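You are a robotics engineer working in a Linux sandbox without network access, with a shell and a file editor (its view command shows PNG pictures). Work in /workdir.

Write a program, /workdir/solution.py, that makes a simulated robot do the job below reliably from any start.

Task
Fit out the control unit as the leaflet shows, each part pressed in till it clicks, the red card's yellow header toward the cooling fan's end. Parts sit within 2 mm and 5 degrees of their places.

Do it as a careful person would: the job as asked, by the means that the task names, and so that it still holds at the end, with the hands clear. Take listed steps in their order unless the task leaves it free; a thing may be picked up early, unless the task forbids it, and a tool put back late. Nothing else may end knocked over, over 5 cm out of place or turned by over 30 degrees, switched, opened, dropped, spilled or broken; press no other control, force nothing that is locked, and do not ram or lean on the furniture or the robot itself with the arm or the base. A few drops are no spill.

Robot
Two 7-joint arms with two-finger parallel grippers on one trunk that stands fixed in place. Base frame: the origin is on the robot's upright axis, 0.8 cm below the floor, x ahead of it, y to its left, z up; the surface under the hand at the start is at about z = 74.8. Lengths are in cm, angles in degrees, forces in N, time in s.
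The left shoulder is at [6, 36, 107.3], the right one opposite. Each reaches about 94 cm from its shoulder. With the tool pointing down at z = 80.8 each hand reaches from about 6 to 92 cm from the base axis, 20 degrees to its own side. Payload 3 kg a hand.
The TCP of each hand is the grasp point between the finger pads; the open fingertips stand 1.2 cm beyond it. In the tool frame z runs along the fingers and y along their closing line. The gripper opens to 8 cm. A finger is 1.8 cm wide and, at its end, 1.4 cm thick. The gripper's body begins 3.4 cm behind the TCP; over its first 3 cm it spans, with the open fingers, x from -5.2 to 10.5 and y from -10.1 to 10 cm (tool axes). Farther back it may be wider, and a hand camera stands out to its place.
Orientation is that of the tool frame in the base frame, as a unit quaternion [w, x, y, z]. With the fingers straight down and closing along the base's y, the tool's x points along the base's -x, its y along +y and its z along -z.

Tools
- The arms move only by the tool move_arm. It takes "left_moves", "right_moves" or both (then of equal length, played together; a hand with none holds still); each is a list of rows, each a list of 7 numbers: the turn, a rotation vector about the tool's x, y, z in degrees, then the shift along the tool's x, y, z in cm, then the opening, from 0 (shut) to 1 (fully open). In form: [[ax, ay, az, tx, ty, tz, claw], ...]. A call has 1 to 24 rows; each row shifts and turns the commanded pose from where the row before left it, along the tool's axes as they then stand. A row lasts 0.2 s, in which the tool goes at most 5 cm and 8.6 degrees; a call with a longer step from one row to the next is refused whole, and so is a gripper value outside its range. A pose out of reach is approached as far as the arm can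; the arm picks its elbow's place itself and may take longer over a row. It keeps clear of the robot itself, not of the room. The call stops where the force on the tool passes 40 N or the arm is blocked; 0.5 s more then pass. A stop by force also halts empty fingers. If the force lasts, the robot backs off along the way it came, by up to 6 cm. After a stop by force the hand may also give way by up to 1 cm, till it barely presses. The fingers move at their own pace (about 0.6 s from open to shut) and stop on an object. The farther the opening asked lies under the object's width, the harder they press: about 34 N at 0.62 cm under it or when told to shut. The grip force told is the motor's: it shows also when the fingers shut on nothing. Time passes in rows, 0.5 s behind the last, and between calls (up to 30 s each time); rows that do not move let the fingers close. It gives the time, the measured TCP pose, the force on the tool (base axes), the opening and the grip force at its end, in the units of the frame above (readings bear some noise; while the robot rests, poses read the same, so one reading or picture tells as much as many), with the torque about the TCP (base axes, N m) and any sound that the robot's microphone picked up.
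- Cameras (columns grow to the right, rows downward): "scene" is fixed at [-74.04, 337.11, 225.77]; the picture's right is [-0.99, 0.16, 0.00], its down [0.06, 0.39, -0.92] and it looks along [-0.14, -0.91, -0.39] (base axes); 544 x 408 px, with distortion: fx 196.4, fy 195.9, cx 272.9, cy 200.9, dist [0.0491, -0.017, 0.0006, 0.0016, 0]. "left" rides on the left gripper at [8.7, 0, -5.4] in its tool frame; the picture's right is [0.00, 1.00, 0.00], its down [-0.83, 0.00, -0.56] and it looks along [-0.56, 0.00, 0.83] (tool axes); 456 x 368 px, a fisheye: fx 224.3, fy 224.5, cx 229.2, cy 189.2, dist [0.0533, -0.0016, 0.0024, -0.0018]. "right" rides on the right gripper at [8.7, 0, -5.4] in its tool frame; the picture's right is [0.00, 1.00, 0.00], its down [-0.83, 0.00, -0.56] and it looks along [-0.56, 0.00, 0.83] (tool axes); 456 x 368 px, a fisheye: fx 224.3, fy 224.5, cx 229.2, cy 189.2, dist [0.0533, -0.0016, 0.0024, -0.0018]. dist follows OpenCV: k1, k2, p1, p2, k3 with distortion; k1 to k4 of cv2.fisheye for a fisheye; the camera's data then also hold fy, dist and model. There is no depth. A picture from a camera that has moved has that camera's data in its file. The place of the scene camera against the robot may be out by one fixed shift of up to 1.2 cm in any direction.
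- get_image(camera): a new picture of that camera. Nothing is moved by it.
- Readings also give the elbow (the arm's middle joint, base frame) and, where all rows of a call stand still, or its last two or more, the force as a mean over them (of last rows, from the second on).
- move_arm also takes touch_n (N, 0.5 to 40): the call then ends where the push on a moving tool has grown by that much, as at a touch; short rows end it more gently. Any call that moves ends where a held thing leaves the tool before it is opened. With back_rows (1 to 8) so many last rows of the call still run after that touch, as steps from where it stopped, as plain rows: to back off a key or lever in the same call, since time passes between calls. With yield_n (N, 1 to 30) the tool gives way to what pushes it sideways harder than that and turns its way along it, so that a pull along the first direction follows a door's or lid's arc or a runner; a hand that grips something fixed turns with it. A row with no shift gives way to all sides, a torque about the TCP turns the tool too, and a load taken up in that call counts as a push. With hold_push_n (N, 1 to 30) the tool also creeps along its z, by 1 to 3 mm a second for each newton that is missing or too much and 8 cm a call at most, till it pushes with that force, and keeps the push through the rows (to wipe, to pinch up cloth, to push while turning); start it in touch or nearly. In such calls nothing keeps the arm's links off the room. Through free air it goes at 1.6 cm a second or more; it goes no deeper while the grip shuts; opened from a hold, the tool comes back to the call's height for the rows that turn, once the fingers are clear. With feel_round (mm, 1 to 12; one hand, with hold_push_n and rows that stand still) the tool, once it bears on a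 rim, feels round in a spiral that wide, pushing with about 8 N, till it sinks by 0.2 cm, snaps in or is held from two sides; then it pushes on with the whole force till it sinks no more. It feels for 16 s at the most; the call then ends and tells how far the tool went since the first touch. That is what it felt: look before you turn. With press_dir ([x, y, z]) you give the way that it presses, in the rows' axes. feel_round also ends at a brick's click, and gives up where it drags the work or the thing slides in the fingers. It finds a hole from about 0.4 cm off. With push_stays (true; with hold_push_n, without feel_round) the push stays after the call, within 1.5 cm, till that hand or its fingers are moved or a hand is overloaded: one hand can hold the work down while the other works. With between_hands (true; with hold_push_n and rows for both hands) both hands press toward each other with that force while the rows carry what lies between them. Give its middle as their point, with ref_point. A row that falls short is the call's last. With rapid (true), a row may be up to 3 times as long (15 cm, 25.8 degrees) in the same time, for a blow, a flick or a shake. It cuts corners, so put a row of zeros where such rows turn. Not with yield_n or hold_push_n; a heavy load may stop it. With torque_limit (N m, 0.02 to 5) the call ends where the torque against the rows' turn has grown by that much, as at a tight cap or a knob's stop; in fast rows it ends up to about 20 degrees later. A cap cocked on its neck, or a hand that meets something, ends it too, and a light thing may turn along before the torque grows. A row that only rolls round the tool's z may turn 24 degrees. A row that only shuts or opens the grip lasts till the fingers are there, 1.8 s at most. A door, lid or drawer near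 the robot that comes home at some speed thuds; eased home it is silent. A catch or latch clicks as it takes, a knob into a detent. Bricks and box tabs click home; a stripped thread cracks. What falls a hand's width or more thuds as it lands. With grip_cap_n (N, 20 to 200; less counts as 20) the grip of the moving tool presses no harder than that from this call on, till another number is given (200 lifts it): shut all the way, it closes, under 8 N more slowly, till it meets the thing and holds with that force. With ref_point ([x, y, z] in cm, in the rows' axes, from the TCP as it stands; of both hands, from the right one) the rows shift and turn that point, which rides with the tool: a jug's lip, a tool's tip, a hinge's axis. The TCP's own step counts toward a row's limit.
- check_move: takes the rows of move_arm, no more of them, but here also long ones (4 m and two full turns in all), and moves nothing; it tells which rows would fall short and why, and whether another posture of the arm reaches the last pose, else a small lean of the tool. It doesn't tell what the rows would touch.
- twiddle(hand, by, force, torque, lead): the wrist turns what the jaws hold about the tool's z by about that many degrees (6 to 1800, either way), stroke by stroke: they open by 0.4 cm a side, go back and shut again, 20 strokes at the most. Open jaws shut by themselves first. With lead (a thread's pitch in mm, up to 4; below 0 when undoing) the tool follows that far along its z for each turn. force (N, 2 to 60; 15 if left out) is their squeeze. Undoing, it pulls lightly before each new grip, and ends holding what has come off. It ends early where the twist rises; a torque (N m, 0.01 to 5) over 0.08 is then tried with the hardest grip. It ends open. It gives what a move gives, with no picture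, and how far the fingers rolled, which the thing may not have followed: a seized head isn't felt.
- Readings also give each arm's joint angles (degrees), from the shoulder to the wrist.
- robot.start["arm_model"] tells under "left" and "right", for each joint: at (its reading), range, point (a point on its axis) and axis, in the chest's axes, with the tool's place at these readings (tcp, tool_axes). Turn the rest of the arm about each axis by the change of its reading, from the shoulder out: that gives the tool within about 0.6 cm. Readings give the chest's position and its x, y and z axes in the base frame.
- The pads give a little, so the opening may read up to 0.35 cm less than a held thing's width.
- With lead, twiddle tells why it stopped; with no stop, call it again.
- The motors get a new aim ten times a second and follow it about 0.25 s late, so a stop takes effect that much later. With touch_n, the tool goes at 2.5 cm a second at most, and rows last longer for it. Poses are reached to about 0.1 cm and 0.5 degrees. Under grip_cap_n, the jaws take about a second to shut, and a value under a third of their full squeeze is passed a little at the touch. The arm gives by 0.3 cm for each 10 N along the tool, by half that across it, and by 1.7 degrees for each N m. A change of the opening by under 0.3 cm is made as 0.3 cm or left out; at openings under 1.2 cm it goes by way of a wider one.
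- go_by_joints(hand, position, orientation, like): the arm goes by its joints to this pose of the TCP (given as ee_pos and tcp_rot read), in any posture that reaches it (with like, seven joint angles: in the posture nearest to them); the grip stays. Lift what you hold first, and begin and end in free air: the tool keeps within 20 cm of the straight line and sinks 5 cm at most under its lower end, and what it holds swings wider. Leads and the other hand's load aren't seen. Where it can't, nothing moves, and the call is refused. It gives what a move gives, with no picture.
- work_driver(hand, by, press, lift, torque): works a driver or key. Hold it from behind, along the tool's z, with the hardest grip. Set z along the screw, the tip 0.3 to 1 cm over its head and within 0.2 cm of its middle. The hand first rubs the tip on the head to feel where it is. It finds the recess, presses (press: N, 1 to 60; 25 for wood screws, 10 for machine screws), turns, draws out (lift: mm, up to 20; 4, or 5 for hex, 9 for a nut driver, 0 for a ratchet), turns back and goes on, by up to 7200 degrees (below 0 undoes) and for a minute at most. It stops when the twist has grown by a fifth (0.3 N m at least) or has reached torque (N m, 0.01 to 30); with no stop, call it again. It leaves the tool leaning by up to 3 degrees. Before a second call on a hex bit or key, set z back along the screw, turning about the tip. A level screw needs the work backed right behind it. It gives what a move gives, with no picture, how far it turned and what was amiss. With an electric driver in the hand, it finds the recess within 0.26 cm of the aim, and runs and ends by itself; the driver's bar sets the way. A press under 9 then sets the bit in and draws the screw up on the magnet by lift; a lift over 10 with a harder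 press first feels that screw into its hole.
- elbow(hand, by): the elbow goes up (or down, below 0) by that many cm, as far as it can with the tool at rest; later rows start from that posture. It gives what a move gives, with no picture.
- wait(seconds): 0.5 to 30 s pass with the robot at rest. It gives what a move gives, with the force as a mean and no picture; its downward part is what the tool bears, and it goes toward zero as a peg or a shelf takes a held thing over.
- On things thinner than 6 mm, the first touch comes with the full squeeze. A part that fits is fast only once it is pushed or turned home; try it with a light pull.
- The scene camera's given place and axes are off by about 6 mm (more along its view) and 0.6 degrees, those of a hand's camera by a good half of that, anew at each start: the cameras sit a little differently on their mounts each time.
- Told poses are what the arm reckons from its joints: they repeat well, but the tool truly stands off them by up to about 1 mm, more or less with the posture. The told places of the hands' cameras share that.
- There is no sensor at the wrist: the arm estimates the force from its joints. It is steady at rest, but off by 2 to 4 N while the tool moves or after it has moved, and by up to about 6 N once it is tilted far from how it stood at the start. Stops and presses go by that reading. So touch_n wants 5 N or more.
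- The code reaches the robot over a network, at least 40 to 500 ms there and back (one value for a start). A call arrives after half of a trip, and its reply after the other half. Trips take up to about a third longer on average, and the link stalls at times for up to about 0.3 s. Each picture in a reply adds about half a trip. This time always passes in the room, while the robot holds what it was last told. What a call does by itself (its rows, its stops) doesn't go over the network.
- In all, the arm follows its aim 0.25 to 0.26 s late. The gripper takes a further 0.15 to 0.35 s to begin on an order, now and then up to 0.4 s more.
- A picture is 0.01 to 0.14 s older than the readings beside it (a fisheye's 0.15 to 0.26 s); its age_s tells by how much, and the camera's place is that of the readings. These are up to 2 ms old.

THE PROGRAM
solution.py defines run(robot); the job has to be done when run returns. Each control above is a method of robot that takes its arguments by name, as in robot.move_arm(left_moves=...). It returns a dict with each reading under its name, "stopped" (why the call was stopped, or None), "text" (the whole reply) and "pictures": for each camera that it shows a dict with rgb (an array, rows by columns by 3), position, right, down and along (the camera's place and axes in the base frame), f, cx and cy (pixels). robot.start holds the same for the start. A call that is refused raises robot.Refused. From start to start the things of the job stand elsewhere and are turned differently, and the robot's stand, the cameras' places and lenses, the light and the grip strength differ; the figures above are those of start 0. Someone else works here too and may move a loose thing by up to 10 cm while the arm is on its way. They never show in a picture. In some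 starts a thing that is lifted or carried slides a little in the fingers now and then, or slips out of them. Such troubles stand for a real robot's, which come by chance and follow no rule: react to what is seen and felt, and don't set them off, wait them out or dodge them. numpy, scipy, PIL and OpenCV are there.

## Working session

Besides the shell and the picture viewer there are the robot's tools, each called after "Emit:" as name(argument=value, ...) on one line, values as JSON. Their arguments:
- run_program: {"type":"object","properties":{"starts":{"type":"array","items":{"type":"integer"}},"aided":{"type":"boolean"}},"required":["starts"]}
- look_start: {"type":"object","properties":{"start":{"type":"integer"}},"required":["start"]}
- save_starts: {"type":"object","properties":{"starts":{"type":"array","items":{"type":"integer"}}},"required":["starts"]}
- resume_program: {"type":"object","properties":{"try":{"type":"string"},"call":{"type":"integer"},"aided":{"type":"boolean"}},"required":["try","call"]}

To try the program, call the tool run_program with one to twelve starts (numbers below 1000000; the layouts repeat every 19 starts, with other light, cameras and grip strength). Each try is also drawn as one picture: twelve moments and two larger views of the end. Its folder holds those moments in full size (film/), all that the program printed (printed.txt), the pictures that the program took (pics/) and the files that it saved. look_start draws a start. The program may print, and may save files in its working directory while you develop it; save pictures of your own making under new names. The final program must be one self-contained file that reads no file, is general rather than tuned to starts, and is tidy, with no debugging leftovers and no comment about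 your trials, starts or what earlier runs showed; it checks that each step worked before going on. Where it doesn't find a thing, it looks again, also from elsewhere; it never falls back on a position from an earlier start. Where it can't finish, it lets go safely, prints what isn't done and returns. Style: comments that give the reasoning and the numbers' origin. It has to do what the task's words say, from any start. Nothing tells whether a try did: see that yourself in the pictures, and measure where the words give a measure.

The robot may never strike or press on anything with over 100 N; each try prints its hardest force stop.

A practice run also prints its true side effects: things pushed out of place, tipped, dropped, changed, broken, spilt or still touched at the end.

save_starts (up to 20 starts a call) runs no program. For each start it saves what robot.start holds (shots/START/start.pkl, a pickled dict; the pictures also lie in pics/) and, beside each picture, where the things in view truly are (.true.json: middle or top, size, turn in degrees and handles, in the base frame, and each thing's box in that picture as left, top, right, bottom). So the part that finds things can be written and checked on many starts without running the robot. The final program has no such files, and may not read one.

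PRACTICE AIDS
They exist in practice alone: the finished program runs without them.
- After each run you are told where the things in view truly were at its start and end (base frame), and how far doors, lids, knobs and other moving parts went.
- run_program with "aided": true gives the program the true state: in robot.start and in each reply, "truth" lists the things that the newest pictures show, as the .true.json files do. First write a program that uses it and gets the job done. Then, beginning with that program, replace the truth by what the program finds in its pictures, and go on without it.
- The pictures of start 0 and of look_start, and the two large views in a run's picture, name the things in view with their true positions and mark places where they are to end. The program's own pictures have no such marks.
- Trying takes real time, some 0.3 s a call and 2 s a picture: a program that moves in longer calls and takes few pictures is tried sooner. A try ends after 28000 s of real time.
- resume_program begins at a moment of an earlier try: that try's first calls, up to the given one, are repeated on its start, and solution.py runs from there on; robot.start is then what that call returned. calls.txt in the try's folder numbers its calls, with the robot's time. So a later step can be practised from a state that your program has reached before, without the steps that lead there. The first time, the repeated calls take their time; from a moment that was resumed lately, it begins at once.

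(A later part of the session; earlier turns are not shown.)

Emit:
run_program(starts=[254,255,256,257,258,259,260,261,262,263,264,265])

```text
start 254: the program ran to its end; ended at 1949 s after 916 calls; force stops 0; side effects: none; picture: runs/046_start254/film.png
truly, at the start (base frame, cm): control chassis middle [56.1, -1.8, 75.2], turned -96.0 degrees; plug-in relay middle [53.8, 26.1, 74.2], turned -174.0 degrees; plug-in relay middle [50.8, 42.0, 74.2], turned -39.0 degrees; plug-in relay middle [55.6, 32.5, 74.2], turned 29.0 degrees; cartridge fuse middle [73.6, 20.2, 73.7], turned -118.0 degrees; cartridge fuse middle [72.1, 43.8, 73.7], turned 5.0 degrees; cartridge fuse middle [41.5, 27.0, 73.7], turned 75.0 degrees; three-way terminal block middle [62.8, 38.6, 73.9], turned -153.0 degrees; five-way terminal block middle [39.7, -11.2, 73.9], turned 35.0 degrees; two-way terminal block middle [65.0, 21.0, 73.9], turned 15.0 degrees; four-way terminal block middle [32.7, -9.0, 73.9], turned -96.0 degrees; encoder module middle [64.5, -31.7, 73.9], turned 63.0 degrees; cooling fan middle [71.6, -24.8, 73.9], turned -102.0 degrees; board pillar middle [45.7, 15.7, 73.8], turned 95.0 degrees; board pillar middle [47.9, 20.5, 73.8], turned 170.0 degrees; board pillar middle [53.6, -38.3, 73.8], turned 148.0 degrees
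truly, at the end (base frame, cm): control chassis middle [56.1, -1.8, 75.2], turned -97.0 degrees; plug-in relay middle [63.6, 9.4, 76.8], turned 84.0 degrees; plug-in relay middle [63.1, 4.9, 76.8], turned 83.0 degrees; plug-in relay middle [62.6, 0.4, 76.8], turned 83.0 degrees; cartridge fuse middle [57.5, 10.6, 76.3], turned 83.0 degrees; cartridge fuse middle [57.1, 7.1, 76.2], turned 84.0 degrees; cartridge fuse middle [56.7, 3.6, 76.3], turned -96.0 degrees; five-way terminal block middle [49.8, 2.9, 76.2], turned 84.0 degrees; two-way terminal block middle [49.0, -4.1, 76.2], turned -97.0 degrees; four-way terminal block middle [48.2, -11.0, 76.2], turned -96.0 degrees; encoder module middle [62.0, -4.5, 77.0], turned -97.0 degrees; cooling fan middle [60.9, -12.5, 77.6], turned 173.0 degrees; board pillar middle [53.0, -11.6, 76.3], turned 144.0 degrees; board pillar middle [56.4, -12.0, 76.3], turned 174.0 degrees; logic card middle [55.3, -7.3, 78.0], turned -96.0 degrees; wire reel middle [82.8, -59.9, 75.6], turned -100.0 degrees
The orange relay is in.
The blue relay is in.
The orange relay is in.
The encoder module is in.
Looking for it: the cooling fan slipped out of the fingers.
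The cooling fan is in.
The yellow fuse is in.
The red fuse is in.
Looking for it: the blue fuse slipped out of the fingers.
The blue fuse is in.
Looking for it: the board pillar slipped out of the fingers.
The board pillar is in.
The board pillar is in.
The board pillar is in.
The board pillar is in.
The logic card is in.
The 3-way terminal block is in.
Looking for it: the 5-way terminal block slipped out of the fingers.
The 5-way terminal block is in.
The 2-way terminal block is in.
The 4-way terminal block is in.
All parts are fitted.

start 255: the program ran to its end; ended at 1811 s after 695 calls; force stops 0; side effects: none; picture: runs/046_start255/film.png
truly, at the start (base frame, cm): control chassis middle [53.7, 18.0, 76.3], turned -80.0 degrees; plug-in relay middle [45.9, 41.2, 75.4], turned -150.0 degrees; plug-in relay middle [42.4, 47.9, 75.4], turned -44.0 degrees; plug-in relay middle [37.2, 37.3, 75.4], turned -68.0 degrees; cartridge fuse middle [71.3, 48.5, 74.9], turned -32.0 degrees; cartridge fuse middle [53.2, 52.2, 74.9], turned 31.0 degrees; cartridge fuse middle [65.9, 58.1, 74.9], turned -4.0 degrees; three-way terminal block middle [38.9, 15.6, 75.1], turned -47.0 degrees; five-way terminal block middle [33.0, 30.0, 75.1], turned 75.0 degrees; two-way terminal block middle [55.1, 37.9, 75.1], turned 72.0 degrees; four-way terminal block middle [43.9, 55.2, 75.1], turned 57.0 degrees; encoder module middle [62.0, -22.0, 75.1], turned 81.0 degrees; cooling fan middle [69.3, 11.8, 75.1], turned 131.0 degrees; board pillar middle [42.1, -1.9, 74.9], turned 60.0 degrees; board pillar middle [35.4, 1.4, 74.9], turned 2.0 degrees; board pillar middle [46.4, -12.5, 74.9], turned -123.0 degrees
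truly, at the end (base frame, cm): control chassis middle [53.7, 18.0, 76.3], turned -80.0 degrees; cartridge fuse middle [51.6, 30.1, 77.4], turned 100.0 degrees; cartridge fuse middle [52.2, 26.7, 77.4], turned -80.0 degrees; cartridge fuse middle [52.8, 23.3, 77.4], turned 100.0 degrees; three-way terminal block middle [45.2, 27.5, 77.3], turned -80.0 degrees; five-way terminal block middle [46.5, 20.7, 77.3], turned 100.0 degrees; two-way terminal block middle [47.7, 13.9, 77.3], turned -80.0 degrees; four-way terminal block middle [48.9, 7.2, 77.3], turned -80.0 degrees; encoder module middle [60.1, 17.2, 78.1], turned -81.0 degrees; cooling fan middle [61.2, 9.4, 78.7], turned -80.0 degrees; board pillar middle [53.6, 8.0, 77.4], turned 163.0 degrees; board pillar middle [56.9, 8.6, 77.4], turned -170.0 degrees; board pillar middle [52.1, 16.7, 77.4], turned 162.0 degrees; board pillar middle [55.3, 17.3, 77.4], turned -170.0 degrees; logic card middle [54.5, 12.7, 79.1], turned -80.0 degrees; ear plug tub middle [51.8, -86.6, 76.9], turned -82.0 degrees
The orange relay is in.
The blue relay is in.
The orange relay is in.
The encoder module is in.
The cooling fan is in.
The yellow fuse is in.
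The red fuse is in.
The blue fuse is in.
The board pillar is in.
The board pillar is in.
The board pillar is in.
The board pillar is in.
The logic card is in.
The 3-way terminal block is in.
The 5-way terminal block is in.
The 2-way terminal block is in.
The 4-way terminal block is in.
All parts are fitted.

start 256: the program ran to its end; ended at 1678 s after 758 calls; force stops 0; side effects: none; picture: runs/046_start256/film.png
truly, at the start (base frame, cm): control chassis middle [59.7, -4.3, 76.9], turned 81.0 degrees; plug-in relay middle [82.1, 23.4, 76.0], turned 144.0 degrees; plug-in relay middle [73.1, 34.6, 76.0], turned 3.0 degrees; plug-in relay middle [74.9, 14.9, 76.0], turned 167.0 degrees; cartridge fuse middle [41.9, 17.7, 75.6], turned 137.0 degrees; cartridge fuse middle [39.4, 12.7, 75.6], turned -68.0 degrees; cartridge fuse middle [67.0, 18.6, 75.6], turned 32.0 degrees; three-way terminal block middle [47.4, -0.9, 75.7], turned -170.0 degrees; five-way terminal block middle [38.9, -5.6, 75.7], turned -164.0 degrees; two-way terminal block middle [58.4, 30.8, 75.7], turned 78.0 degrees; four-way terminal block middle [61.5, 20.4, 75.7], turned 101.0 degrees; encoder module middle [43.1, -21.8, 75.7], turned -2.0 degrees; cooling fan middle [33.1, -27.5, 75.7], turned -100.0 degrees; board pillar middle [37.4, -16.5, 75.6], turned -3.0 degrees; board pillar middle [48.9, -24.8, 75.6], turned 91.0 degrees; board pillar middle [69.3, -42.1, 75.6], turned -63.0 degrees
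truly, at the end (base frame, cm): control chassis middle [59.5, -4.3, 76.9], turned 81.0 degrees; plug-in relay middle [52.0, -14.5, 78.4], turned -100.0 degrees; plug-in relay middle [52.7, -10.4, 78.4], turned 81.0 degrees; plug-in relay middle [53.3, -6.2, 78.4], turned 81.0 degrees; cartridge fuse middle [57.7, -15.9, 77.9], turned 81.0 degrees; cartridge fuse middle [58.2, -12.7, 77.9], turned -99.0 degrees; cartridge fuse middle [58.7, -9.4, 77.9], turned 81.0 degrees; three-way terminal block middle [64.2, -15.5, 77.8], turned -99.0 degrees; five-way terminal block middle [65.3, -9.0, 77.8], turned -99.0 degrees; two-way terminal block middle [66.3, -2.5, 77.8], turned 81.0 degrees; four-way terminal block middle [67.3, 4.0, 77.8], turned -99.0 degrees; encoder module middle [54.1, -1.5, 78.6], turned 81.0 degrees; cooling fan middle [55.4, 5.8, 79.1], turned -9.0 degrees; board pillar middle [62.8, 4.7, 78.0], turned -39.0 degrees; board pillar middle [59.6, 5.2, 78.0], turned -1.0 degrees; board pillar middle [61.4, -3.7, 78.0], turned -40.0 degrees
The orange relay is in.
The blue relay is in.
The orange relay is in.
The encoder module is in.
The cooling fan is in.
The yellow fuse is in.
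The red fuse is in.
Looking again: the fingers missed the blue fuse.
The blue fuse is in.
The board pillar is in.
The board pillar is in.
The board pillar is in.
The board pillar is in.
The logic card is in.
The 3-way terminal block is in.
The 5-way terminal block is in.
The 2-way terminal block is in.
The 4-way terminal block is in.
All parts are fitted.

start 257: the program ran to its end; ended at 2099 s after 886 calls; force stops 1, the hardest at 41 N; side effects: none; picture: runs/046_start257/film.png
truly, at the start (base frame, cm): control chassis middle [68.4, 14.2, 75.2], turned -89.0 degrees; plug-in relay middle [86.9, 31.8, 74.2], turned -14.0 degrees; plug-in relay middle [75.9, 33.0, 74.2], turned 88.0 degrees; plug-in relay middle [62.9, 60.4, 74.2], turned 11.0 degrees; cartridge fuse middle [82.7, 9.3, 73.8], turned -94.0 degrees; cartridge fuse middle [72.8, 40.9, 73.8], turned 58.0 degrees; cartridge fuse middle [52.2, 46.7, 73.8], turned -77.0 degrees; three-way terminal block middle [50.0, 17.8, 74.0], turned 5.0 degrees; five-way terminal block middle [48.1, -0.7, 74.0], turned -82.0 degrees; two-way terminal block middle [65.5, 37.4, 74.0], turned 39.0 degrees; four-way terminal block middle [54.9, 18.4, 74.0], turned -160.0 degrees; encoder module middle [89.9, -22.9, 74.0], turned 90.0 degrees; cooling fan middle [77.8, -12.9, 74.0], turned 76.0 degrees; board pillar middle [49.7, 30.0, 73.8], turned -37.0 degrees; board pillar middle [55.0, 12.9, 73.8], turned 116.0 degrees; board pillar middle [47.9, 10.5, 73.8], turned 98.0 degrees
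truly, at the end (base frame, cm): control chassis middle [68.2, 14.1, 75.2], turned -89.0 degrees; plug-in relay middle [74.0, 17.1, 76.7], turned 92.0 degrees; plug-in relay middle [74.0, 21.4, 76.7], turned 91.0 degrees; plug-in relay middle [73.9, 25.8, 76.7], turned 91.0 degrees; cartridge fuse middle [67.9, 26.1, 76.2], turned -89.0 degrees; cartridge fuse middle [68.0, 22.8, 76.2], turned -88.0 degrees; cartridge fuse middle [68.1, 19.4, 76.2], turned 92.0 degrees; three-way terminal block middle [61.5, 24.6, 76.1], turned -89.0 degrees; five-way terminal block middle [61.6, 17.8, 76.1], turned 91.0 degrees; two-way terminal block middle [61.7, 11.1, 76.1], turned -89.0 degrees; four-way terminal block middle [61.8, 4.4, 76.1], turned 91.0 degrees; encoder module middle [74.1, 12.3, 76.9], turned -89.0 degrees; cooling fan middle [74.1, 4.6, 77.5], turned -179.0 degrees; board pillar middle [69.8, 4.6, 76.3], turned -178.0 degrees; board pillar middle [66.5, 4.5, 76.3], turned 177.0 degrees; board pillar middle [69.6, 13.2, 76.3], turned -179.0 degrees
The orange relay is in.
The blue relay is in.
The orange relay is in.
The encoder module is in.
The cooling fan is in.
The yellow fuse is in.
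Looking for it: the red fuse slipped out of the fingers.
The red fuse is in.
The blue fuse is in.
The board pillar is in.
The board pillar is in.
The board pillar is in.
The board pillar is in.
The logic card is in.
The 3-way terminal block is in.
The 5-way terminal block is in.
Looking for it: the 2-way terminal block slipped out of the fingers.
The 2-way terminal block is in.
The 4-way terminal block is in.
All parts are fitted.

start 258: the program ran to its end; ended at 2278 s after 944 calls; force stops 0; side effects: none; picture: runs/046_start258/film.png
truly, at the start (base frame, cm): control chassis middle [59.5, -2.6, 75.8], turned -71.0 degrees; plug-in relay middle [62.4, 30.9, 74.7], turned 40.0 degrees; plug-in relay middle [60.2, 46.7, 74.7], turned 129.0 degrees; plug-in relay middle [63.1, 24.3, 74.7], turned 172.0 degrees; cartridge fuse middle [38.9, 1.8, 74.2], turned 136.0 degrees; cartridge fuse middle [40.8, 14.7, 74.2], turned 107.0 degrees; cartridge fuse middle [39.8, 35.8, 74.2], turned 98.0 degrees; three-way terminal block middle [68.7, 30.5, 74.4], turned 81.0 degrees; five-way terminal block middle [37.0, 8.0, 74.4], turned -103.0 degrees; two-way terminal block middle [43.1, 28.9, 74.4], turned 22.0 degrees; four-way terminal block middle [51.1, 27.3, 74.4], turned -29.0 degrees; encoder module middle [53.9, -35.3, 74.4], turned -14.0 degrees; cooling fan middle [38.2, -14.0, 74.5], turned 16.0 degrees; board pillar middle [46.0, 34.0, 74.3], turned -81.0 degrees; board pillar middle [34.7, -4.0, 74.3], turned -35.0 degrees; board pillar middle [41.7, 21.2, 74.3], turned 132.0 degrees
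truly, at the end (base frame, cm): control chassis middle [59.5, -2.6, 75.8], turned -71.0 degrees; plug-in relay middle [64.7, 2.6, 77.5], turned -70.0 degrees; plug-in relay middle [63.2, 7.1, 77.5], turned 110.0 degrees; plug-in relay middle [61.5, 11.7, 77.5], turned 109.0 degrees; cartridge fuse middle [55.2, 10.0, 76.9], turned 109.0 degrees; cartridge fuse middle [56.4, 6.4, 76.9], turned 109.0 degrees; cartridge fuse middle [57.6, 2.9, 76.9], turned 109.0 degrees; three-way terminal block middle [48.8, 6.1, 76.8], turned -71.0 degrees; five-way terminal block middle [51.3, -1.0, 76.8], turned 109.0 degrees; two-way terminal block middle [53.8, -8.0, 76.8], turned -71.0 degrees; four-way terminal block middle [56.2, -15.0, 76.8], turned 109.0 degrees; encoder module middle [66.5, -2.4, 77.7], turned -72.0 degrees; cooling fan middle [69.1, -10.6, 78.3], turned 19.0 degrees; board pillar middle [64.6, -12.1, 77.0], turned -161.0 degrees; board pillar middle [61.1, -13.3, 77.0], turned 145.0 degrees; board pillar middle [58.0, -4.3, 77.0], turned 167.0 degrees
Looking for it: the orange relay slipped out of the fingers.
Looking for it: the orange relay slipped out of the fingers.
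The orange relay is in.
Looking for it: the blue relay slipped out of the fingers.
The blue relay is in.
The orange relay is in.
The encoder module is in.
The cooling fan is in.
The yellow fuse is in.
The red fuse is in.
The blue fuse is in.
Looking for it: the board pillar slipped out of the fingers.
The board pillar is in.
The board pillar is in.
The board pillar is in.
Looking for it: the board pillar slipped out of the fingers.
The board pillar is in.
The logic card is in.
The 3-way terminal block is in.
The 5-way terminal block is in.
The 2-way terminal block is in.
The 4-way terminal block is in.
All parts are fitted.

start 259: the program ran to its end; ended at 1656 s after 690 calls; force stops 0; side effects: none; picture: runs/046_start259/film.png
truly, at the start (base frame, cm): control chassis middle [62.7, 0.3, 76.2], turned 111.0 degrees; plug-in relay middle [63.8, 40.3, 75.2], turned -90.0 degrees; plug-in relay middle [54.9, 20.7, 75.2], turned 155.0 degrees; plug-in relay middle [43.3, 24.6, 75.2], turned -147.0 degrees; cartridge fuse middle [42.9, 29.8, 74.8], turned 169.0 degrees; cartridge fuse middle [84.7, 28.7, 74.8], turned 13.0 degrees; cartridge fuse middle [44.0, 17.0, 74.8], turned 92.0 degrees; three-way terminal block middle [58.0, 31.8, 75.0], turned 25.0 degrees; five-way terminal block middle [42.9, -8.2, 75.0], turned 153.0 degrees; two-way terminal block middle [54.0, 30.1, 75.0], turned 0.0 degrees; four-way terminal block middle [68.9, 23.6, 75.0], turned 16.0 degrees; encoder module middle [71.2, -19.7, 75.0], turned -95.0 degrees; cooling fan middle [47.6, -35.6, 75.0], turned -77.0 degrees; board pillar middle [39.8, -28.2, 74.8], turned 5.0 degrees; board pillar middle [42.0, 5.7, 74.8], turned -120.0 degrees; board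 pillar middle [49.0, -24.3, 74.8], turned -91.0 degrees
truly, at the end (base frame, cm): control chassis middle [62.6, 0.2, 76.2], turned 111.0 degrees; plug-in relay middle [61.0, -12.9, 77.8], turned 111.0 degrees; plug-in relay middle [59.5, -8.8, 77.7], turned 110.0 degrees; plug-in relay middle [57.9, -4.7, 77.8], turned -69.0 degrees; cartridge fuse middle [66.9, -11.2, 77.3], turned -69.0 degrees; cartridge fuse middle [65.7, -8.0, 77.3], turned 111.0 degrees; cartridge fuse middle [64.4, -4.8, 77.3], turned 111.0 degrees; three-way terminal block middle [72.6, -7.5, 77.2], turned 111.0 degrees; five-way terminal block middle [70.2, -1.1, 77.2], turned 111.0 degrees; two-way terminal block middle [67.7, 5.3, 77.2], turned 111.0 degrees; four-way terminal block middle [65.3, 11.6, 77.2], turned 111.0 degrees; encoder module middle [56.2, -0.2, 78.0], turned -70.0 degrees; cooling fan middle [53.7, 7.2, 78.5], turned 21.0 degrees; board pillar middle [57.8, 8.8, 77.3], turned 22.0 degrees; board pillar middle [60.9, 10.0, 77.3], turned -10.0 degrees; board pillar middle [60.9, 0.6, 77.3], turned 20.0 degrees
The orange relay is in.
The blue relay is in.
The orange relay is in.
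The encoder module is in.
The cooling fan is in.
The yellow fuse is in.
The red fuse is in.
The blue fuse is in.
The board pillar is in.
The board pillar is in.
The board pillar is in.
The board pillar is in.
The logic card is in.
The 3-way terminal block is in.
The 5-way terminal block is in.
The 2-way terminal block is in.
The 4-way terminal block is in.
All parts are fitted.

start 260: the program ran to its end; ended at 1895 s after 822 calls; force stops 0; side effects: none; picture: runs/046_start260/film.png
truly, at the start (base frame, cm): control chassis middle [54.7, 12.8, 76.5], turned -78.0 degrees; plug-in relay middle [40.2, 34.0, 75.5], turned -112.0 degrees; plug-in relay middle [37.6, 26.9, 75.5], turned -16.0 degrees; plug-in relay middle [69.0, 21.8, 75.5], turned 170.0 degrees; cartridge fuse middle [52.8, 43.7, 75.0], turned -43.0 degrees; cartridge fuse middle [53.6, 32.4, 75.0], turned -161.0 degrees; cartridge fuse middle [31.0, 20.7, 75.0], turned -58.0 degrees; three-way terminal block middle [64.9, 33.8, 75.1], turned -113.0 degrees; five-way terminal block middle [41.6, -1.4, 75.1], turned 19.0 degrees; two-way terminal block middle [42.7, 9.7, 75.1], turned -47.0 degrees; four-way terminal block middle [57.6, 37.0, 75.1], turned 81.0 degrees; encoder module middle [54.3, -6.4, 75.1], turned -118.0 degrees; cooling fan middle [62.3, -23.8, 75.2], turned 142.0 degrees; board pillar middle [49.1, -13.3, 75.0], turned -54.0 degrees; board pillar middle [32.0, 15.5, 75.0], turned 152.0 degrees; board pillar middle [34.7, 6.3, 75.0], turned -11.0 degrees
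truly, at the end (base frame, cm): control chassis middle [54.7, 12.7, 76.5], turned -78.0 degrees; plug-in relay middle [58.3, 26.3, 78.2], turned -78.0 degrees; plug-in relay middle [59.3, 21.8, 78.2], turned -78.0 degrees; plug-in relay middle [60.3, 17.1, 78.2], turned 103.0 degrees; cartridge fuse middle [51.9, 25.4, 77.6], turned 103.0 degrees; cartridge fuse middle [52.7, 21.9, 77.6], turned 103.0 degrees; cartridge fuse middle [53.5, 18.4, 77.6], turned -77.0 degrees; three-way terminal block middle [45.3, 22.4, 77.5], turned -78.0 degrees; five-way terminal block middle [46.9, 15.3, 77.5], turned -78.0 degrees; two-way terminal block middle [48.4, 8.2, 77.5], turned -78.0 degrees; four-way terminal block middle [50.0, 1.1, 77.5], turned -78.0 degrees; encoder module middle [61.4, 12.0, 78.4], turned 102.0 degrees; cooling fan middle [63.0, 3.9, 79.0], turned -168.0 degrees; board pillar middle [53.0, 11.3, 77.7], turned 163.0 degrees; board pillar middle [54.9, 2.2, 77.7], turned 161.0 degrees; board pillar middle [58.4, 2.9, 77.7], turned -168.0 degrees
The orange relay is in.
The blue relay is in.
The orange relay is in.
Looking again: the fingers missed the encoder module.
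The encoder module is in.
The cooling fan is in.
The yellow fuse is in.
The red fuse is in.
Looking again: the right hand fell short.
The blue fuse is in.
The board pillar is in.
The board pillar is in.
The board pillar is in.
The board pillar is in.
The logic card is in.
The 3-way terminal block is in.
The 5-way terminal block is in.
The 2-way terminal block is in.
The 4-way terminal block is in.
All parts are fitted.

start 261: the program ran to its end; ended at 2316 s after 1002 calls; force stops 0; side effects: none; picture: runs/046_start261/film.png
truly, at the start (base frame, cm): control chassis middle [48.4, 21.7, 76.8], turned -89.0 degrees; plug-in relay middle [47.9, 43.2, 75.8], turned -59.0 degrees; plug-in relay middle [55.9, 47.8, 75.8], turned 69.0 degrees; plug-in relay middle [54.1, 57.5, 75.8], turned -37.0 degrees; cartridge fuse middle [69.4, 21.5, 75.4], turned 106.0 degrees; cartridge fuse middle [38.6, 55.1, 75.4], turned -97.0 degrees; cartridge fuse middle [39.7, 43.2, 75.4], turned 116.0 degrees; three-way terminal block middle [63.0, 24.6, 75.6], turned 86.0 degrees; five-way terminal block middle [32.5, 40.2, 75.6], turned 93.0 degrees; two-way terminal block middle [65.5, 38.2, 75.6], turned 138.0 degrees; four-way terminal block middle [48.4, -0.3, 75.6], turned -26.0 degrees; encoder module middle [65.0, -8.0, 75.6], turned -33.0 degrees; cooling fan middle [77.5, 6.4, 75.6], turned -37.0 degrees; board pillar middle [70.7, 1.1, 75.4], turned 134.0 degrees; board pillar middle [34.5, -4.0, 75.4], turned 17.0 degrees; board pillar middle [65.2, -2.3, 75.4], turned -174.0 degrees
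truly, at the end (base frame, cm): control chassis middle [48.4, 21.7, 76.8], turned -89.0 degrees; two-way terminal block middle [41.7, 18.7, 77.8], turned 91.0 degrees; four-way terminal block middle [41.8, 11.8, 77.8], turned 91.0 degrees; cooling fan middle [54.5, 11.9, 79.2], turned -180.0 degrees; board pillar middle [50.0, 11.9, 77.9], turned 149.0 degrees; board pillar middle [46.6, 11.8, 77.9], turned 96.0 degrees; logic card middle [48.3, 16.3, 79.6], turned -89.0 degrees; ear plug tub middle [47.1, -84.0, 77.4], turned -85.0 degrees; leaflet middle [82.6, 41.4, 88.2], turned -85.0 degrees; lens cleaner bottle middle [55.4, -87.3, 78.4], turned -85.0 degrees; barrier cream bottle middle [47.8, -92.0, 79.4], turned -85.0 degrees; pocket torch middle [56.1, -95.3, 78.8], turned -85.0 degrees; issue tray middle [70.1, -89.0, 75.9], turned -85.0 degrees
Looking for it: the orange relay slipped out of the fingers.
The orange relay is in.
The blue relay is in.
Looking for it: the orange relay slipped out of the fingers.
Looking for it: the orange relay slipped out of the fingers.
The orange relay is in.
The encoder module is in.
The cooling fan is in.
Looking for it: the yellow fuse slipped out of the fingers.
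The yellow fuse is in.
The red fuse is in.
The blue fuse is in.
The board pillar is in.
The board pillar is in.
The board pillar is in.
Looking for it: the board pillar slipped out of the fingers.
The board pillar is in.
The logic card is in.
The 3-way terminal block is in.
The 5-way terminal block is in.
Looking for it: the 2-way terminal block slipped out of the fingers.
Looking for it: the 2-way terminal block slipped out of the fingers.
The 2-way terminal block is in.
The 4-way terminal block is in.
All parts are fitted.

start 262: the program ran to its end; ended at 1938 s after 758 calls; force stops 1, the hardest at 42 N; side effects: none; picture: runs/046_start262/film.png
truly, at the start (base frame, cm): control chassis middle [49.3, 16.7, 77.1], turned 103.0 degrees; plug-in relay middle [66.3, 30.0, 76.1], turned 9.0 degrees; plug-in relay middle [62.0, 37.2, 76.1], turned 140.0 degrees; plug-in relay middle [31.5, 34.1, 76.1], turned 62.0 degrees; cartridge fuse middle [54.8, 38.1, 75.6], turned 141.0 degrees; cartridge fuse middle [33.5, 48.8, 75.6], turned 163.0 degrees; cartridge fuse middle [65.0, 13.9, 75.6], turned -172.0 degrees; three-way terminal block middle [58.2, 48.5, 75.7], turned -100.0 degrees; five-way terminal block middle [38.8, 41.3, 75.7], turned 141.0 degrees; two-way terminal block middle [34.2, -1.7, 75.7], turned -104.0 degrees; four-way terminal block middle [48.6, 39.0, 75.7], turned -163.0 degrees; encoder module middle [62.9, -23.2, 75.7], turned 126.0 degrees; cooling fan middle [59.2, -7.2, 75.8], turned 64.0 degrees; board pillar middle [32.4, 22.0, 75.6], turned 30.0 degrees; board pillar middle [50.0, -3.8, 75.6], turned -38.0 degrees; board pillar middle [67.7, 1.6, 75.6], turned -110.0 degrees
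truly, at the end (base frame, cm): control chassis middle [49.3, 16.7, 77.1], turned 103.0 degrees; cartridge fuse middle [52.2, 3.5, 78.3], turned -77.0 degrees; three-way terminal block middle [59.1, 6.7, 78.2], turned -77.0 degrees; five-way terminal block middle [57.4, 14.1, 78.2], turned 103.0 degrees; four-way terminal block middle [54.1, 28.8, 78.2], turned -77.0 degrees; cooling fan middle [40.6, 25.8, 79.7], turned -168.0 degrees; board pillar middle [48.9, 27.7, 78.3], turned -17.0 degrees; board pillar middle [45.3, 26.9, 78.3], turned 14.0 degrees; logic card middle [48.2, 22.5, 80.1], turned 103.0 degrees; screw carton middle [78.9, 74.1, 78.3], turned -88.0 degrees; leaflet middle [78.0, 33.9, 88.5], turned -85.0 degrees; ear plug tub middle [49.1, -90.7, 77.6], turned -81.0 degrees; lens cleaner bottle middle [57.6, -93.4, 78.7], turned -81.0 degrees
The orange relay is in.
The blue relay is in.
The orange relay is in.
The encoder module is in.
The cooling fan is in.
The yellow fuse is in.
Looking again: the fingers missed the red fuse.
The red fuse is in.
The blue fuse is in.
The board pillar is in.
The board pillar is in.
The board pillar is in.
The board pillar is in.
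The logic card is in.
The 3-way terminal block is in.
The 5-way terminal block is in.
The 2-way terminal block is in.
The 4-way terminal block is in.
All parts are fitted.

start 263: the program ran to its end; ended at 1633 s after 761 calls; force stops 1, the hardest at 42 N; side effects: none; picture: runs/046_start263/film.png
truly, at the start (base frame, cm): control chassis middle [52.4, -9.9, 75.4], turned -94.0 degrees; plug-in relay middle [39.3, -17.0, 74.4], turned 11.0 degrees; plug-in relay middle [46.2, 24.6, 74.4], turned 142.0 degrees; plug-in relay middle [60.7, 13.2, 74.4], turned -135.0 degrees; cartridge fuse middle [64.6, 7.9, 74.0], turned 38.0 degrees; cartridge fuse middle [62.4, 27.2, 74.0], turned 126.0 degrees; cartridge fuse middle [47.5, 19.1, 74.0], turned 17.0 degrees; three-way terminal block middle [31.2, 8.2, 74.1], turned -126.0 degrees; five-way terminal block middle [50.0, 31.8, 74.1], turned -124.0 degrees; two-way terminal block middle [68.9, 1.4, 74.1], turned 96.0 degrees; four-way terminal block middle [53.3, 15.7, 74.1], turned -64.0 degrees; encoder module middle [54.1, -42.5, 74.1], turned 161.0 degrees; cooling fan middle [34.2, -24.3, 74.2], turned 71.0 degrees; board pillar middle [60.1, -31.8, 74.0], turned -113.0 degrees; board pillar middle [68.2, -6.8, 74.0], turned -143.0 degrees; board pillar middle [37.5, -5.6, 74.0], turned -81.0 degrees
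truly, at the end (base frame, cm): control chassis middle [52.4, -9.9, 75.4], turned -94.0 degrees; plug-in relay middle [59.2, 1.3, 76.9], turned 86.0 degrees; plug-in relay middle [58.9, -3.1, 76.9], turned 86.0 degrees; plug-in relay middle [58.6, -7.5, 76.9], turned 86.0 degrees; cartridge fuse middle [53.2, 2.2, 76.4], turned 86.0 degrees; cartridge fuse middle [53.0, -1.2, 76.4], turned 86.0 degrees; cartridge fuse middle [52.7, -4.6, 76.4], turned 86.0 degrees; three-way terminal block middle [46.6, 1.2, 76.3], turned 86.0 degrees; five-way terminal block middle [46.1, -5.6, 76.3], turned -94.0 degrees; two-way terminal block middle [45.6, -12.3, 76.3], turned -94.0 degrees; four-way terminal block middle [45.1, -19.1, 76.3], turned 86.0 degrees; encoder module middle [58.2, -12.3, 77.1], turned -94.0 degrees; cooling fan middle [57.5, -20.0, 77.7], turned -94.0 degrees; board pillar middle [53.1, -19.7, 76.5], turned 179.0 degrees; board pillar middle [50.5, -10.7, 76.5], turned -57.0 degrees; board pillar middle [53.7, -11.0, 76.5], turned 170.0 degrees
The orange relay is in.
Looking again: the fingers missed the board pillar.
The blue relay is in.
The orange relay is in.
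The encoder module is in.
The cooling fan is in.
The yellow fuse is in.
The red fuse is in.
The blue fuse is in.
The board pillar is in.
The board pillar is in.
The board pillar is in.
The board pillar is in.
The logic card is in.
The 3-way terminal block is in.
The 5-way terminal block is in.
The 2-way terminal block is in.
The 4-way terminal block is in.
All parts are fitted.

start 264: the program ran to its end; ended at 1887 s after 792 calls; force stops 1, the hardest at 41 N; side effects: none; picture: runs/046_start264/film.png
truly, at the start (base frame, cm): control chassis middle [68.2, 7.1, 77.0], turned -86.0 degrees; plug-in relay middle [70.3, 43.2, 76.0], turned 20.0 degrees; plug-in relay middle [43.6, 17.6, 76.0], turned 7.0 degrees; plug-in relay middle [61.3, 32.3, 76.0], turned 123.0 degrees; cartridge fuse middle [78.0, 26.5, 75.5], turned 160.0 degrees; cartridge fuse middle [72.0, 31.8, 75.5], turned -135.0 degrees; cartridge fuse middle [69.3, 37.5, 75.5], turned -88.0 degrees; three-way terminal block middle [77.4, 34.2, 75.7], turned -166.0 degrees; five-way terminal block middle [50.0, -10.5, 75.7], turned 47.0 degrees; two-way terminal block middle [50.2, 11.7, 75.7], turned -88.0 degrees; four-way terminal block middle [59.6, 50.0, 75.7], turned 178.0 degrees; encoder module middle [58.7, -26.3, 75.7], turned 75.0 degrees; cooling fan middle [79.8, -18.2, 75.7], turned -64.0 degrees; board pillar middle [84.2, -1.2, 75.5], turned -28.0 degrees; board pillar middle [50.1, 2.8, 75.5], turned 122.0 degrees; board pillar middle [55.6, 3.1, 75.5], turned 106.0 degrees
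truly, at the end (base frame, cm): control chassis middle [68.2, 7.2, 77.0], turned -86.0 degrees; plug-in relay middle [73.7, 20.2, 78.7], turned -84.0 degrees; plug-in relay middle [74.0, 15.4, 78.7], turned -86.0 degrees; plug-in relay middle [74.4, 10.7, 78.7], turned 94.0 degrees; cartridge fuse middle [67.2, 20.2, 78.1], turned -86.0 degrees; cartridge fuse middle [67.5, 16.6, 78.2], turned 94.0 degrees; cartridge fuse middle [67.7, 12.9, 78.1], turned 95.0 degrees; five-way terminal block middle [60.8, 10.8, 78.0], turned -86.0 degrees; two-way terminal block middle [61.3, 3.5, 78.0], turned 94.0 degrees; four-way terminal block middle [61.8, -3.8, 78.0], turned -85.0 degrees; encoder module middle [74.7, 5.5, 79.0], turned -87.0 degrees; cooling fan middle [75.2, -2.8, 79.5], turned 94.0 degrees; board pillar middle [70.5, -3.2, 78.2], turned -155.0 degrees; board pillar middle [66.9, -3.4, 78.2], turned 153.0 degrees; board pillar middle [66.3, 6.0, 78.2], turned 154.0 degrees; logic card middle [68.4, 1.4, 79.9], turned -86.0 degrees
The orange relay is in.
The blue relay is in.
Looking again: the fingers missed the orange relay.
The orange relay is in.
The encoder module is in.
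The cooling fan is in.
The yellow fuse is in.
The red fuse is in.
The blue fuse is in.
The board pillar is in.
The board pillar is in.
The board pillar is in.
The board pillar is in.
The logic card is in.
The 3-way terminal block is in.
The 5-way terminal block is in.
The 2-way terminal block is in.
The 4-way terminal block is in.
All parts are fitted.

start 265: the program ran to its end; ended at 1849 s after 782 calls; force stops 0; side effects: none; picture: runs/046_start265/film.png
truly, at the start (base frame, cm): control chassis middle [68.6, -11.7, 76.7], turned -96.0 degrees; plug-in relay middle [84.0, -10.8, 75.6], turned -142.0 degrees; plug-in relay middle [73.1, 16.0, 75.6], turned -141.0 degrees; plug-in relay middle [56.6, 17.3, 75.6], turned -33.0 degrees; cartridge fuse middle [80.3, 7.5, 75.1], turned -126.0 degrees; cartridge fuse middle [62.4, 20.6, 75.1], turned -2.0 degrees; cartridge fuse middle [65.9, 31.3, 75.1], turned -38.0 degrees; three-way terminal block middle [54.4, -11.5, 75.3], turned -25.0 degrees; five-way terminal block middle [52.6, -4.9, 75.3], turned -38.0 degrees; two-way terminal block middle [87.8, 16.0, 75.3], turned 131.0 degrees; four-way terminal block middle [53.8, 3.4, 75.3], turned 118.0 degrees; encoder module middle [77.5, -52.9, 75.3], turned -105.0 degrees; cooling fan middle [49.5, -22.2, 75.3], turned -70.0 degrees; board pillar middle [59.5, 10.7, 75.1], turned -166.0 degrees; board pillar middle [72.0, 8.2, 75.1], turned 129.0 degrees; board pillar middle [69.6, -35.2, 75.1], turned 129.0 degrees
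truly, at the end (base frame, cm): control chassis middle [68.6, -11.7, 76.7], turned -96.0 degrees; plug-in relay middle [75.5, -9.2, 78.4], turned 84.0 degrees; plug-in relay middle [76.0, -4.5, 78.3], turned 84.0 degrees; plug-in relay middle [76.6, 0.2, 78.3], turned 84.0 degrees; cartridge fuse middle [70.1, 1.5, 77.8], turned 84.0 degrees; cartridge fuse middle [69.7, -2.2, 77.8], turned 85.0 degrees; cartridge fuse middle [69.3, -5.9, 77.8], turned 83.0 degrees; three-way terminal block middle [62.7, 0.7, 77.7], turned -96.0 degrees; five-way terminal block middle [61.9, -6.7, 77.7], turned 84.0 degrees; two-way terminal block middle [61.0, -14.1, 77.7], turned -97.0 degrees; four-way terminal block middle [60.2, -21.5, 77.7], turned -97.0 degrees; encoder module middle [74.9, -14.6, 78.5], turned -96.0 degrees; cooling fan middle [73.7, -23.0, 79.2], turned 84.0 degrees; board pillar middle [66.5, -12.5, 77.8], turned 143.0 degrees; board pillar middle [65.4, -22.0, 77.8], turned -37.0 degrees; board pillar middle [69.0, -22.4, 77.8], turned -6.0 degrees
Looking again: the fingers missed the yellow fuse.
The orange relay is in.
The blue relay is in.
The orange relay is in.
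The encoder module is in.
The cooling fan is in.
The yellow fuse is in.
The red fuse is in.
The blue fuse is in.
The board pillar is in.
The board pillar is in.
The board pillar is in.
The board pillar is in.
The logic card is in.
The 3-way terminal block is in.
The 5-way terminal block is in.
The 2-way terminal block is in.
The 4-way terminal block is in.
All parts are fitted.
```

```bash
cd /workdir && md5sum solution.py final_a.py.bak && wc -l solution.py && ls -d runs/046* && ls runs/046_start254 && ls runs/046_start254/film && ls runs/046_start254/pics | tail -8 && cat src/20_kit.py
```

```text
201518f0986d4dbb818112264186209e  solution.py
201518f0986d4dbb818112264186209e  final_a.py.bak
2408 solution.py
runs/046_start254
runs/046_start255
runs/046_start256
runs/046_start257
runs/046_start258
runs/046_start259
runs/046_start260
runs/046_start261
runs/046_start262
runs/046_start263
runs/046_start264
runs/046_start265
calls.txt
film
film.png
pics
printed.txt
solution.py
00_0s.png
01_60s.png
02_99s.png
03_186s.png
04_297s.png
05_479s.png
06_667s.png
07_919s.png
08_1135s.png
09_1401s.png
10_1639s.png
11_1949s.png
947_left.json
947_left.png
950_left.json
950_left.png
956_left.json
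956_left.png
973_right.json
973_right.png
# ------------------------------------------------------------------- the kit
# The figures are the kit's proportions, measured in close hand camera pictures
# and given for a chassis 30 cm long. The whole kit shares one scale, which is
# measured on the board at each run.
# Board frame: origin in the middle of the circuit board's top, x toward the
# fan's end, y toward the relays. Part frame: origin in the middle of the body,
# axes as the board's when the part is fitted.

BOARD_HEIGHT = 1.6  # the circuit board's top over the bench
# Colours that the pictures do not tell apart for certain.
FAMILY = {"orange": "warm", "red": "warm", "yellow": "warm", "brass": "warm",
          "socket": "black", "header": "green", "pale": "white"}


@dataclass(frozen=True)
class Solid:
    """An upright block or cylinder of one colour."""
    colour: str
    middle: tuple
    size: tuple
    radius: float = 0.0  # of its upright edges; half its width makes a cylinder
    bevel: float = 0.0   # the radius of all its edges

    @property
    def family(self):
        return FAMILY.get(self.colour, self.colour)

    def shrunk(self, by):
        return replace(self, size=np.maximum(np.array(self.size) - 2 * by, 0), radius=max(self.radius - by, 0))

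    def vertices(self, scale):
        half = np.array(self.size) / 2
        if not self.radius:
            return scale * (CORNERS * half + self.middle)
        ring = np.array([(np.cos(a), np.sin(a), z) for a in np.arange(0.5, 20) * np.pi / 10 for z in (-1, 1)])
        return scale * (np.sign(ring) * half + self.radius * (ring - np.sign(ring)) + self.middle)


def boxes_of(solids, scale):
    return Boxes([shift(scale * np.array(s.middle)) for s in solids], [scale / 2 * np.array(s.size) for s in solids])


@dataclass(frozen=True)
class Kind:
    name: str
    colour: str
    size: tuple
    turns: int = 2       # in so many ways round its z axis does it fit
    extras: tuple = ()   # further solids on the body
    hold: float = 1.15   # how far the fingertips may reach down from its top and still clear the socket
    ways: int = 0        # wire entries of a terminal block
    edges: tuple = (0.0, 0.12)  # the body's radius and bevel

    @property
    def solids(self):
        return (Solid(self.colour, (0, 0, 0), self.size, *self.edges),) + self.extras

    @property
    def outlined(self):
        """The solids whose outlines stand out from what lies behind them."""
        return (PLATE,) if self is CARD else self.solids


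RELAY, FUSE = (2.1, 2.8, 3.6), (1.2, 2.6, 2.6)
ORANGE_RELAY = Kind("orange relay", "orange", RELAY)
BLUE_RELAY = Kind("blue relay", "blue", RELAY)
ENCODER = Kind("encoder module", "white", (1.5, 4.2, 4.0), edges=(0, 0.07))
HUB = Solid("pale", (0, 0, 0.8), (1.25, 1.25, 0.02), 0.625)
FAN = Kind("cooling fan", "black", (4.0, 4.0, 1.6), 4, (HUB,), 0.7, edges=(0.3, 0.02))
YELLOW_FUSE = Kind("yellow fuse", "yellow", FUSE)
RED_FUSE = Kind("red fuse", "red", FUSE)
BLUE_FUSE = Kind("blue fuse", "blue", FUSE)
PIN = Solid("white", (0, 0, 1.53), (0.45, 0.45, 0.66), 0.225)
PILLAR = Kind("board pillar", "white", (1.2, 1.2, 2.4), 12, (PIN,), edges=(0.6, 0.06))
SHADED_PILLAR = tuple(replace(solid, colour="shaded") for solid in PILLAR.solids)  # on white, or unlit
# The card's "body" is its shield can, by which it is held.
PLATE = Solid("red", (0, 0, -0.73), (11.0, 5.2, 0.26))
CARD = Kind("logic card", "white", (2.8, 2.8, 1.2), 1, (PLATE, Solid("yellow", (3.0, 0, -0.15), (0.9, 4.0, 0.9))), 0.95)
BLOCKS = {n: Kind(f"{n}-way terminal block", "green", (0.762 * n + 0.2, 1.5, 2.4), ways=n) for n in (2, 3, 4, 5)}
KINDS = (ORANGE_RELAY, BLUE_RELAY, ENCODER, FAN, YELLOW_FUSE, RED_FUSE, BLUE_FUSE, PILLAR, CARD, *BLOCKS.values())


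@dataclass(frozen=True)
class Seat:
    kind: Kind
    x: float
    y: float
    floor: float  # height of the body's underside when the part is home
    entry: float  # how much higher it stands when it bears on the rim, stud or pins


STUDS = tuple(Solid("brass", (x, y, 0.35), (0.5, 0.5, 0.7)) for y in (1.5, -1.9) for x in (1, 10))
# Steps 2 to 8 of the leaflet (step 1 is the bare board). The print beside each
# socket agrees: 24 V is orange, 220 V blue; 20 A is yellow, 10 A red, 15 A blue.
STEPS = (
    tuple(Seat(kind, x, 6.2, 0.2, 0.8) for kind, x in ((ORANGE_RELAY, -12), (BLUE_RELAY, -7.5), (ORANGE_RELAY, -3))),
    (Seat(ENCODER, 2, 6.2, 0.2, 0.8),),
    (Seat(FAN, 10, 6.0, 2.0, 0.5),),
    (Seat(YELLOW_FUSE, -12.5, 0, 0.2, 0.8), Seat(RED_FUSE, -9, 0, 0.2, 0.8), Seat(BLUE_FUSE, -5.5, 0, 0.2, 0.8)),
    tuple(Seat(PILLAR, *stud.middle[:2], 0.0, 0.7) for stud in STUDS),
    (Seat(CARD, 5.5, -0.2, 2.66, 0.7),),
    tuple(Seat(BLOCKS[n], x, -6.8, 0.2, 0.8) for n, x in ((3, -11), (5, -4), (2, 3), (4, 10))),
)
SEATS = sum(STEPS, ())


def socket_of(seat):
    """A socket is its part's outline plus a wall and some play on each side; the fan's is the heat sink."""
    wall, height = (0.37, 2.43) if seat.kind is FAN else (0.375, 0.99) if seat.kind.ways else (0.325, 0.93)
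    size = (seat.kind.size[0] + 2 * wall, seat.kind.size[1] + 2 * wall, height)
    return Solid("header" if seat.kind.ways else "socket", (seat.x, seat.y, height / 2), size)


SOCKETS = tuple(socket_of(seat) for seat in SEATS if seat.kind not in (PILLAR, CARD))
CAPACITORS = tuple(Solid(colour, (5.5, y, 0.6), (0.9, 0.9, 1.2), 0.45)
                   for y in (4.6, 7.2) for colour in ("white", "black"))  # they may pass for either
CHASSIS = Solid("circuit board", (0, 0, -BOARD_HEIGHT / 2), (30, 19, BOARD_HEIGHT))
CHASSIS_RIM = tuple(Solid("white", (side * x, side * y, -BOARD_HEIGHT / 2), (*size, BOARD_HEIGHT))
                    for side in (-1, 1) for x, y, size in ((14.75, 0, (0.5, 19)), (0, 9.25, (30, 0.5))))
CIRCUIT_BOARD = Solid("circuit board", (0, 0, -0.04), (29, 18, 0))
# What shows clearly of the board: the black sockets whole, of the green ones the bright rim, and its own edge.
LANDMARKS = (CIRCUIT_BOARD, *(replace(s, middle=(*s.middle[:2], s.size[2]), size=(*s.size[:2], 0))
                              if s.colour == "header" else s for s in SOCKETS))
# The card's rest, two rails on a strip, may stand anywhere on the bench, also half under the card.
REST = (Solid("white", (0, 0, 0.15), (8.0, 2.3, 0.3)),
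        *(Solid("white", (x, 0, 0.6), (0.8, 5.7, 1.2)) for x in (-2.9, 2.9)))


def seated_pose(seat, scale):
    return shift(scale * np.array([seat.x, seat.y, seat.floor + seat.kind.size[2] / 2]))


def symmetries(kind):
    return [turn(Z * 360 * i / kind.turns) for i in range(kind.turns)]
```

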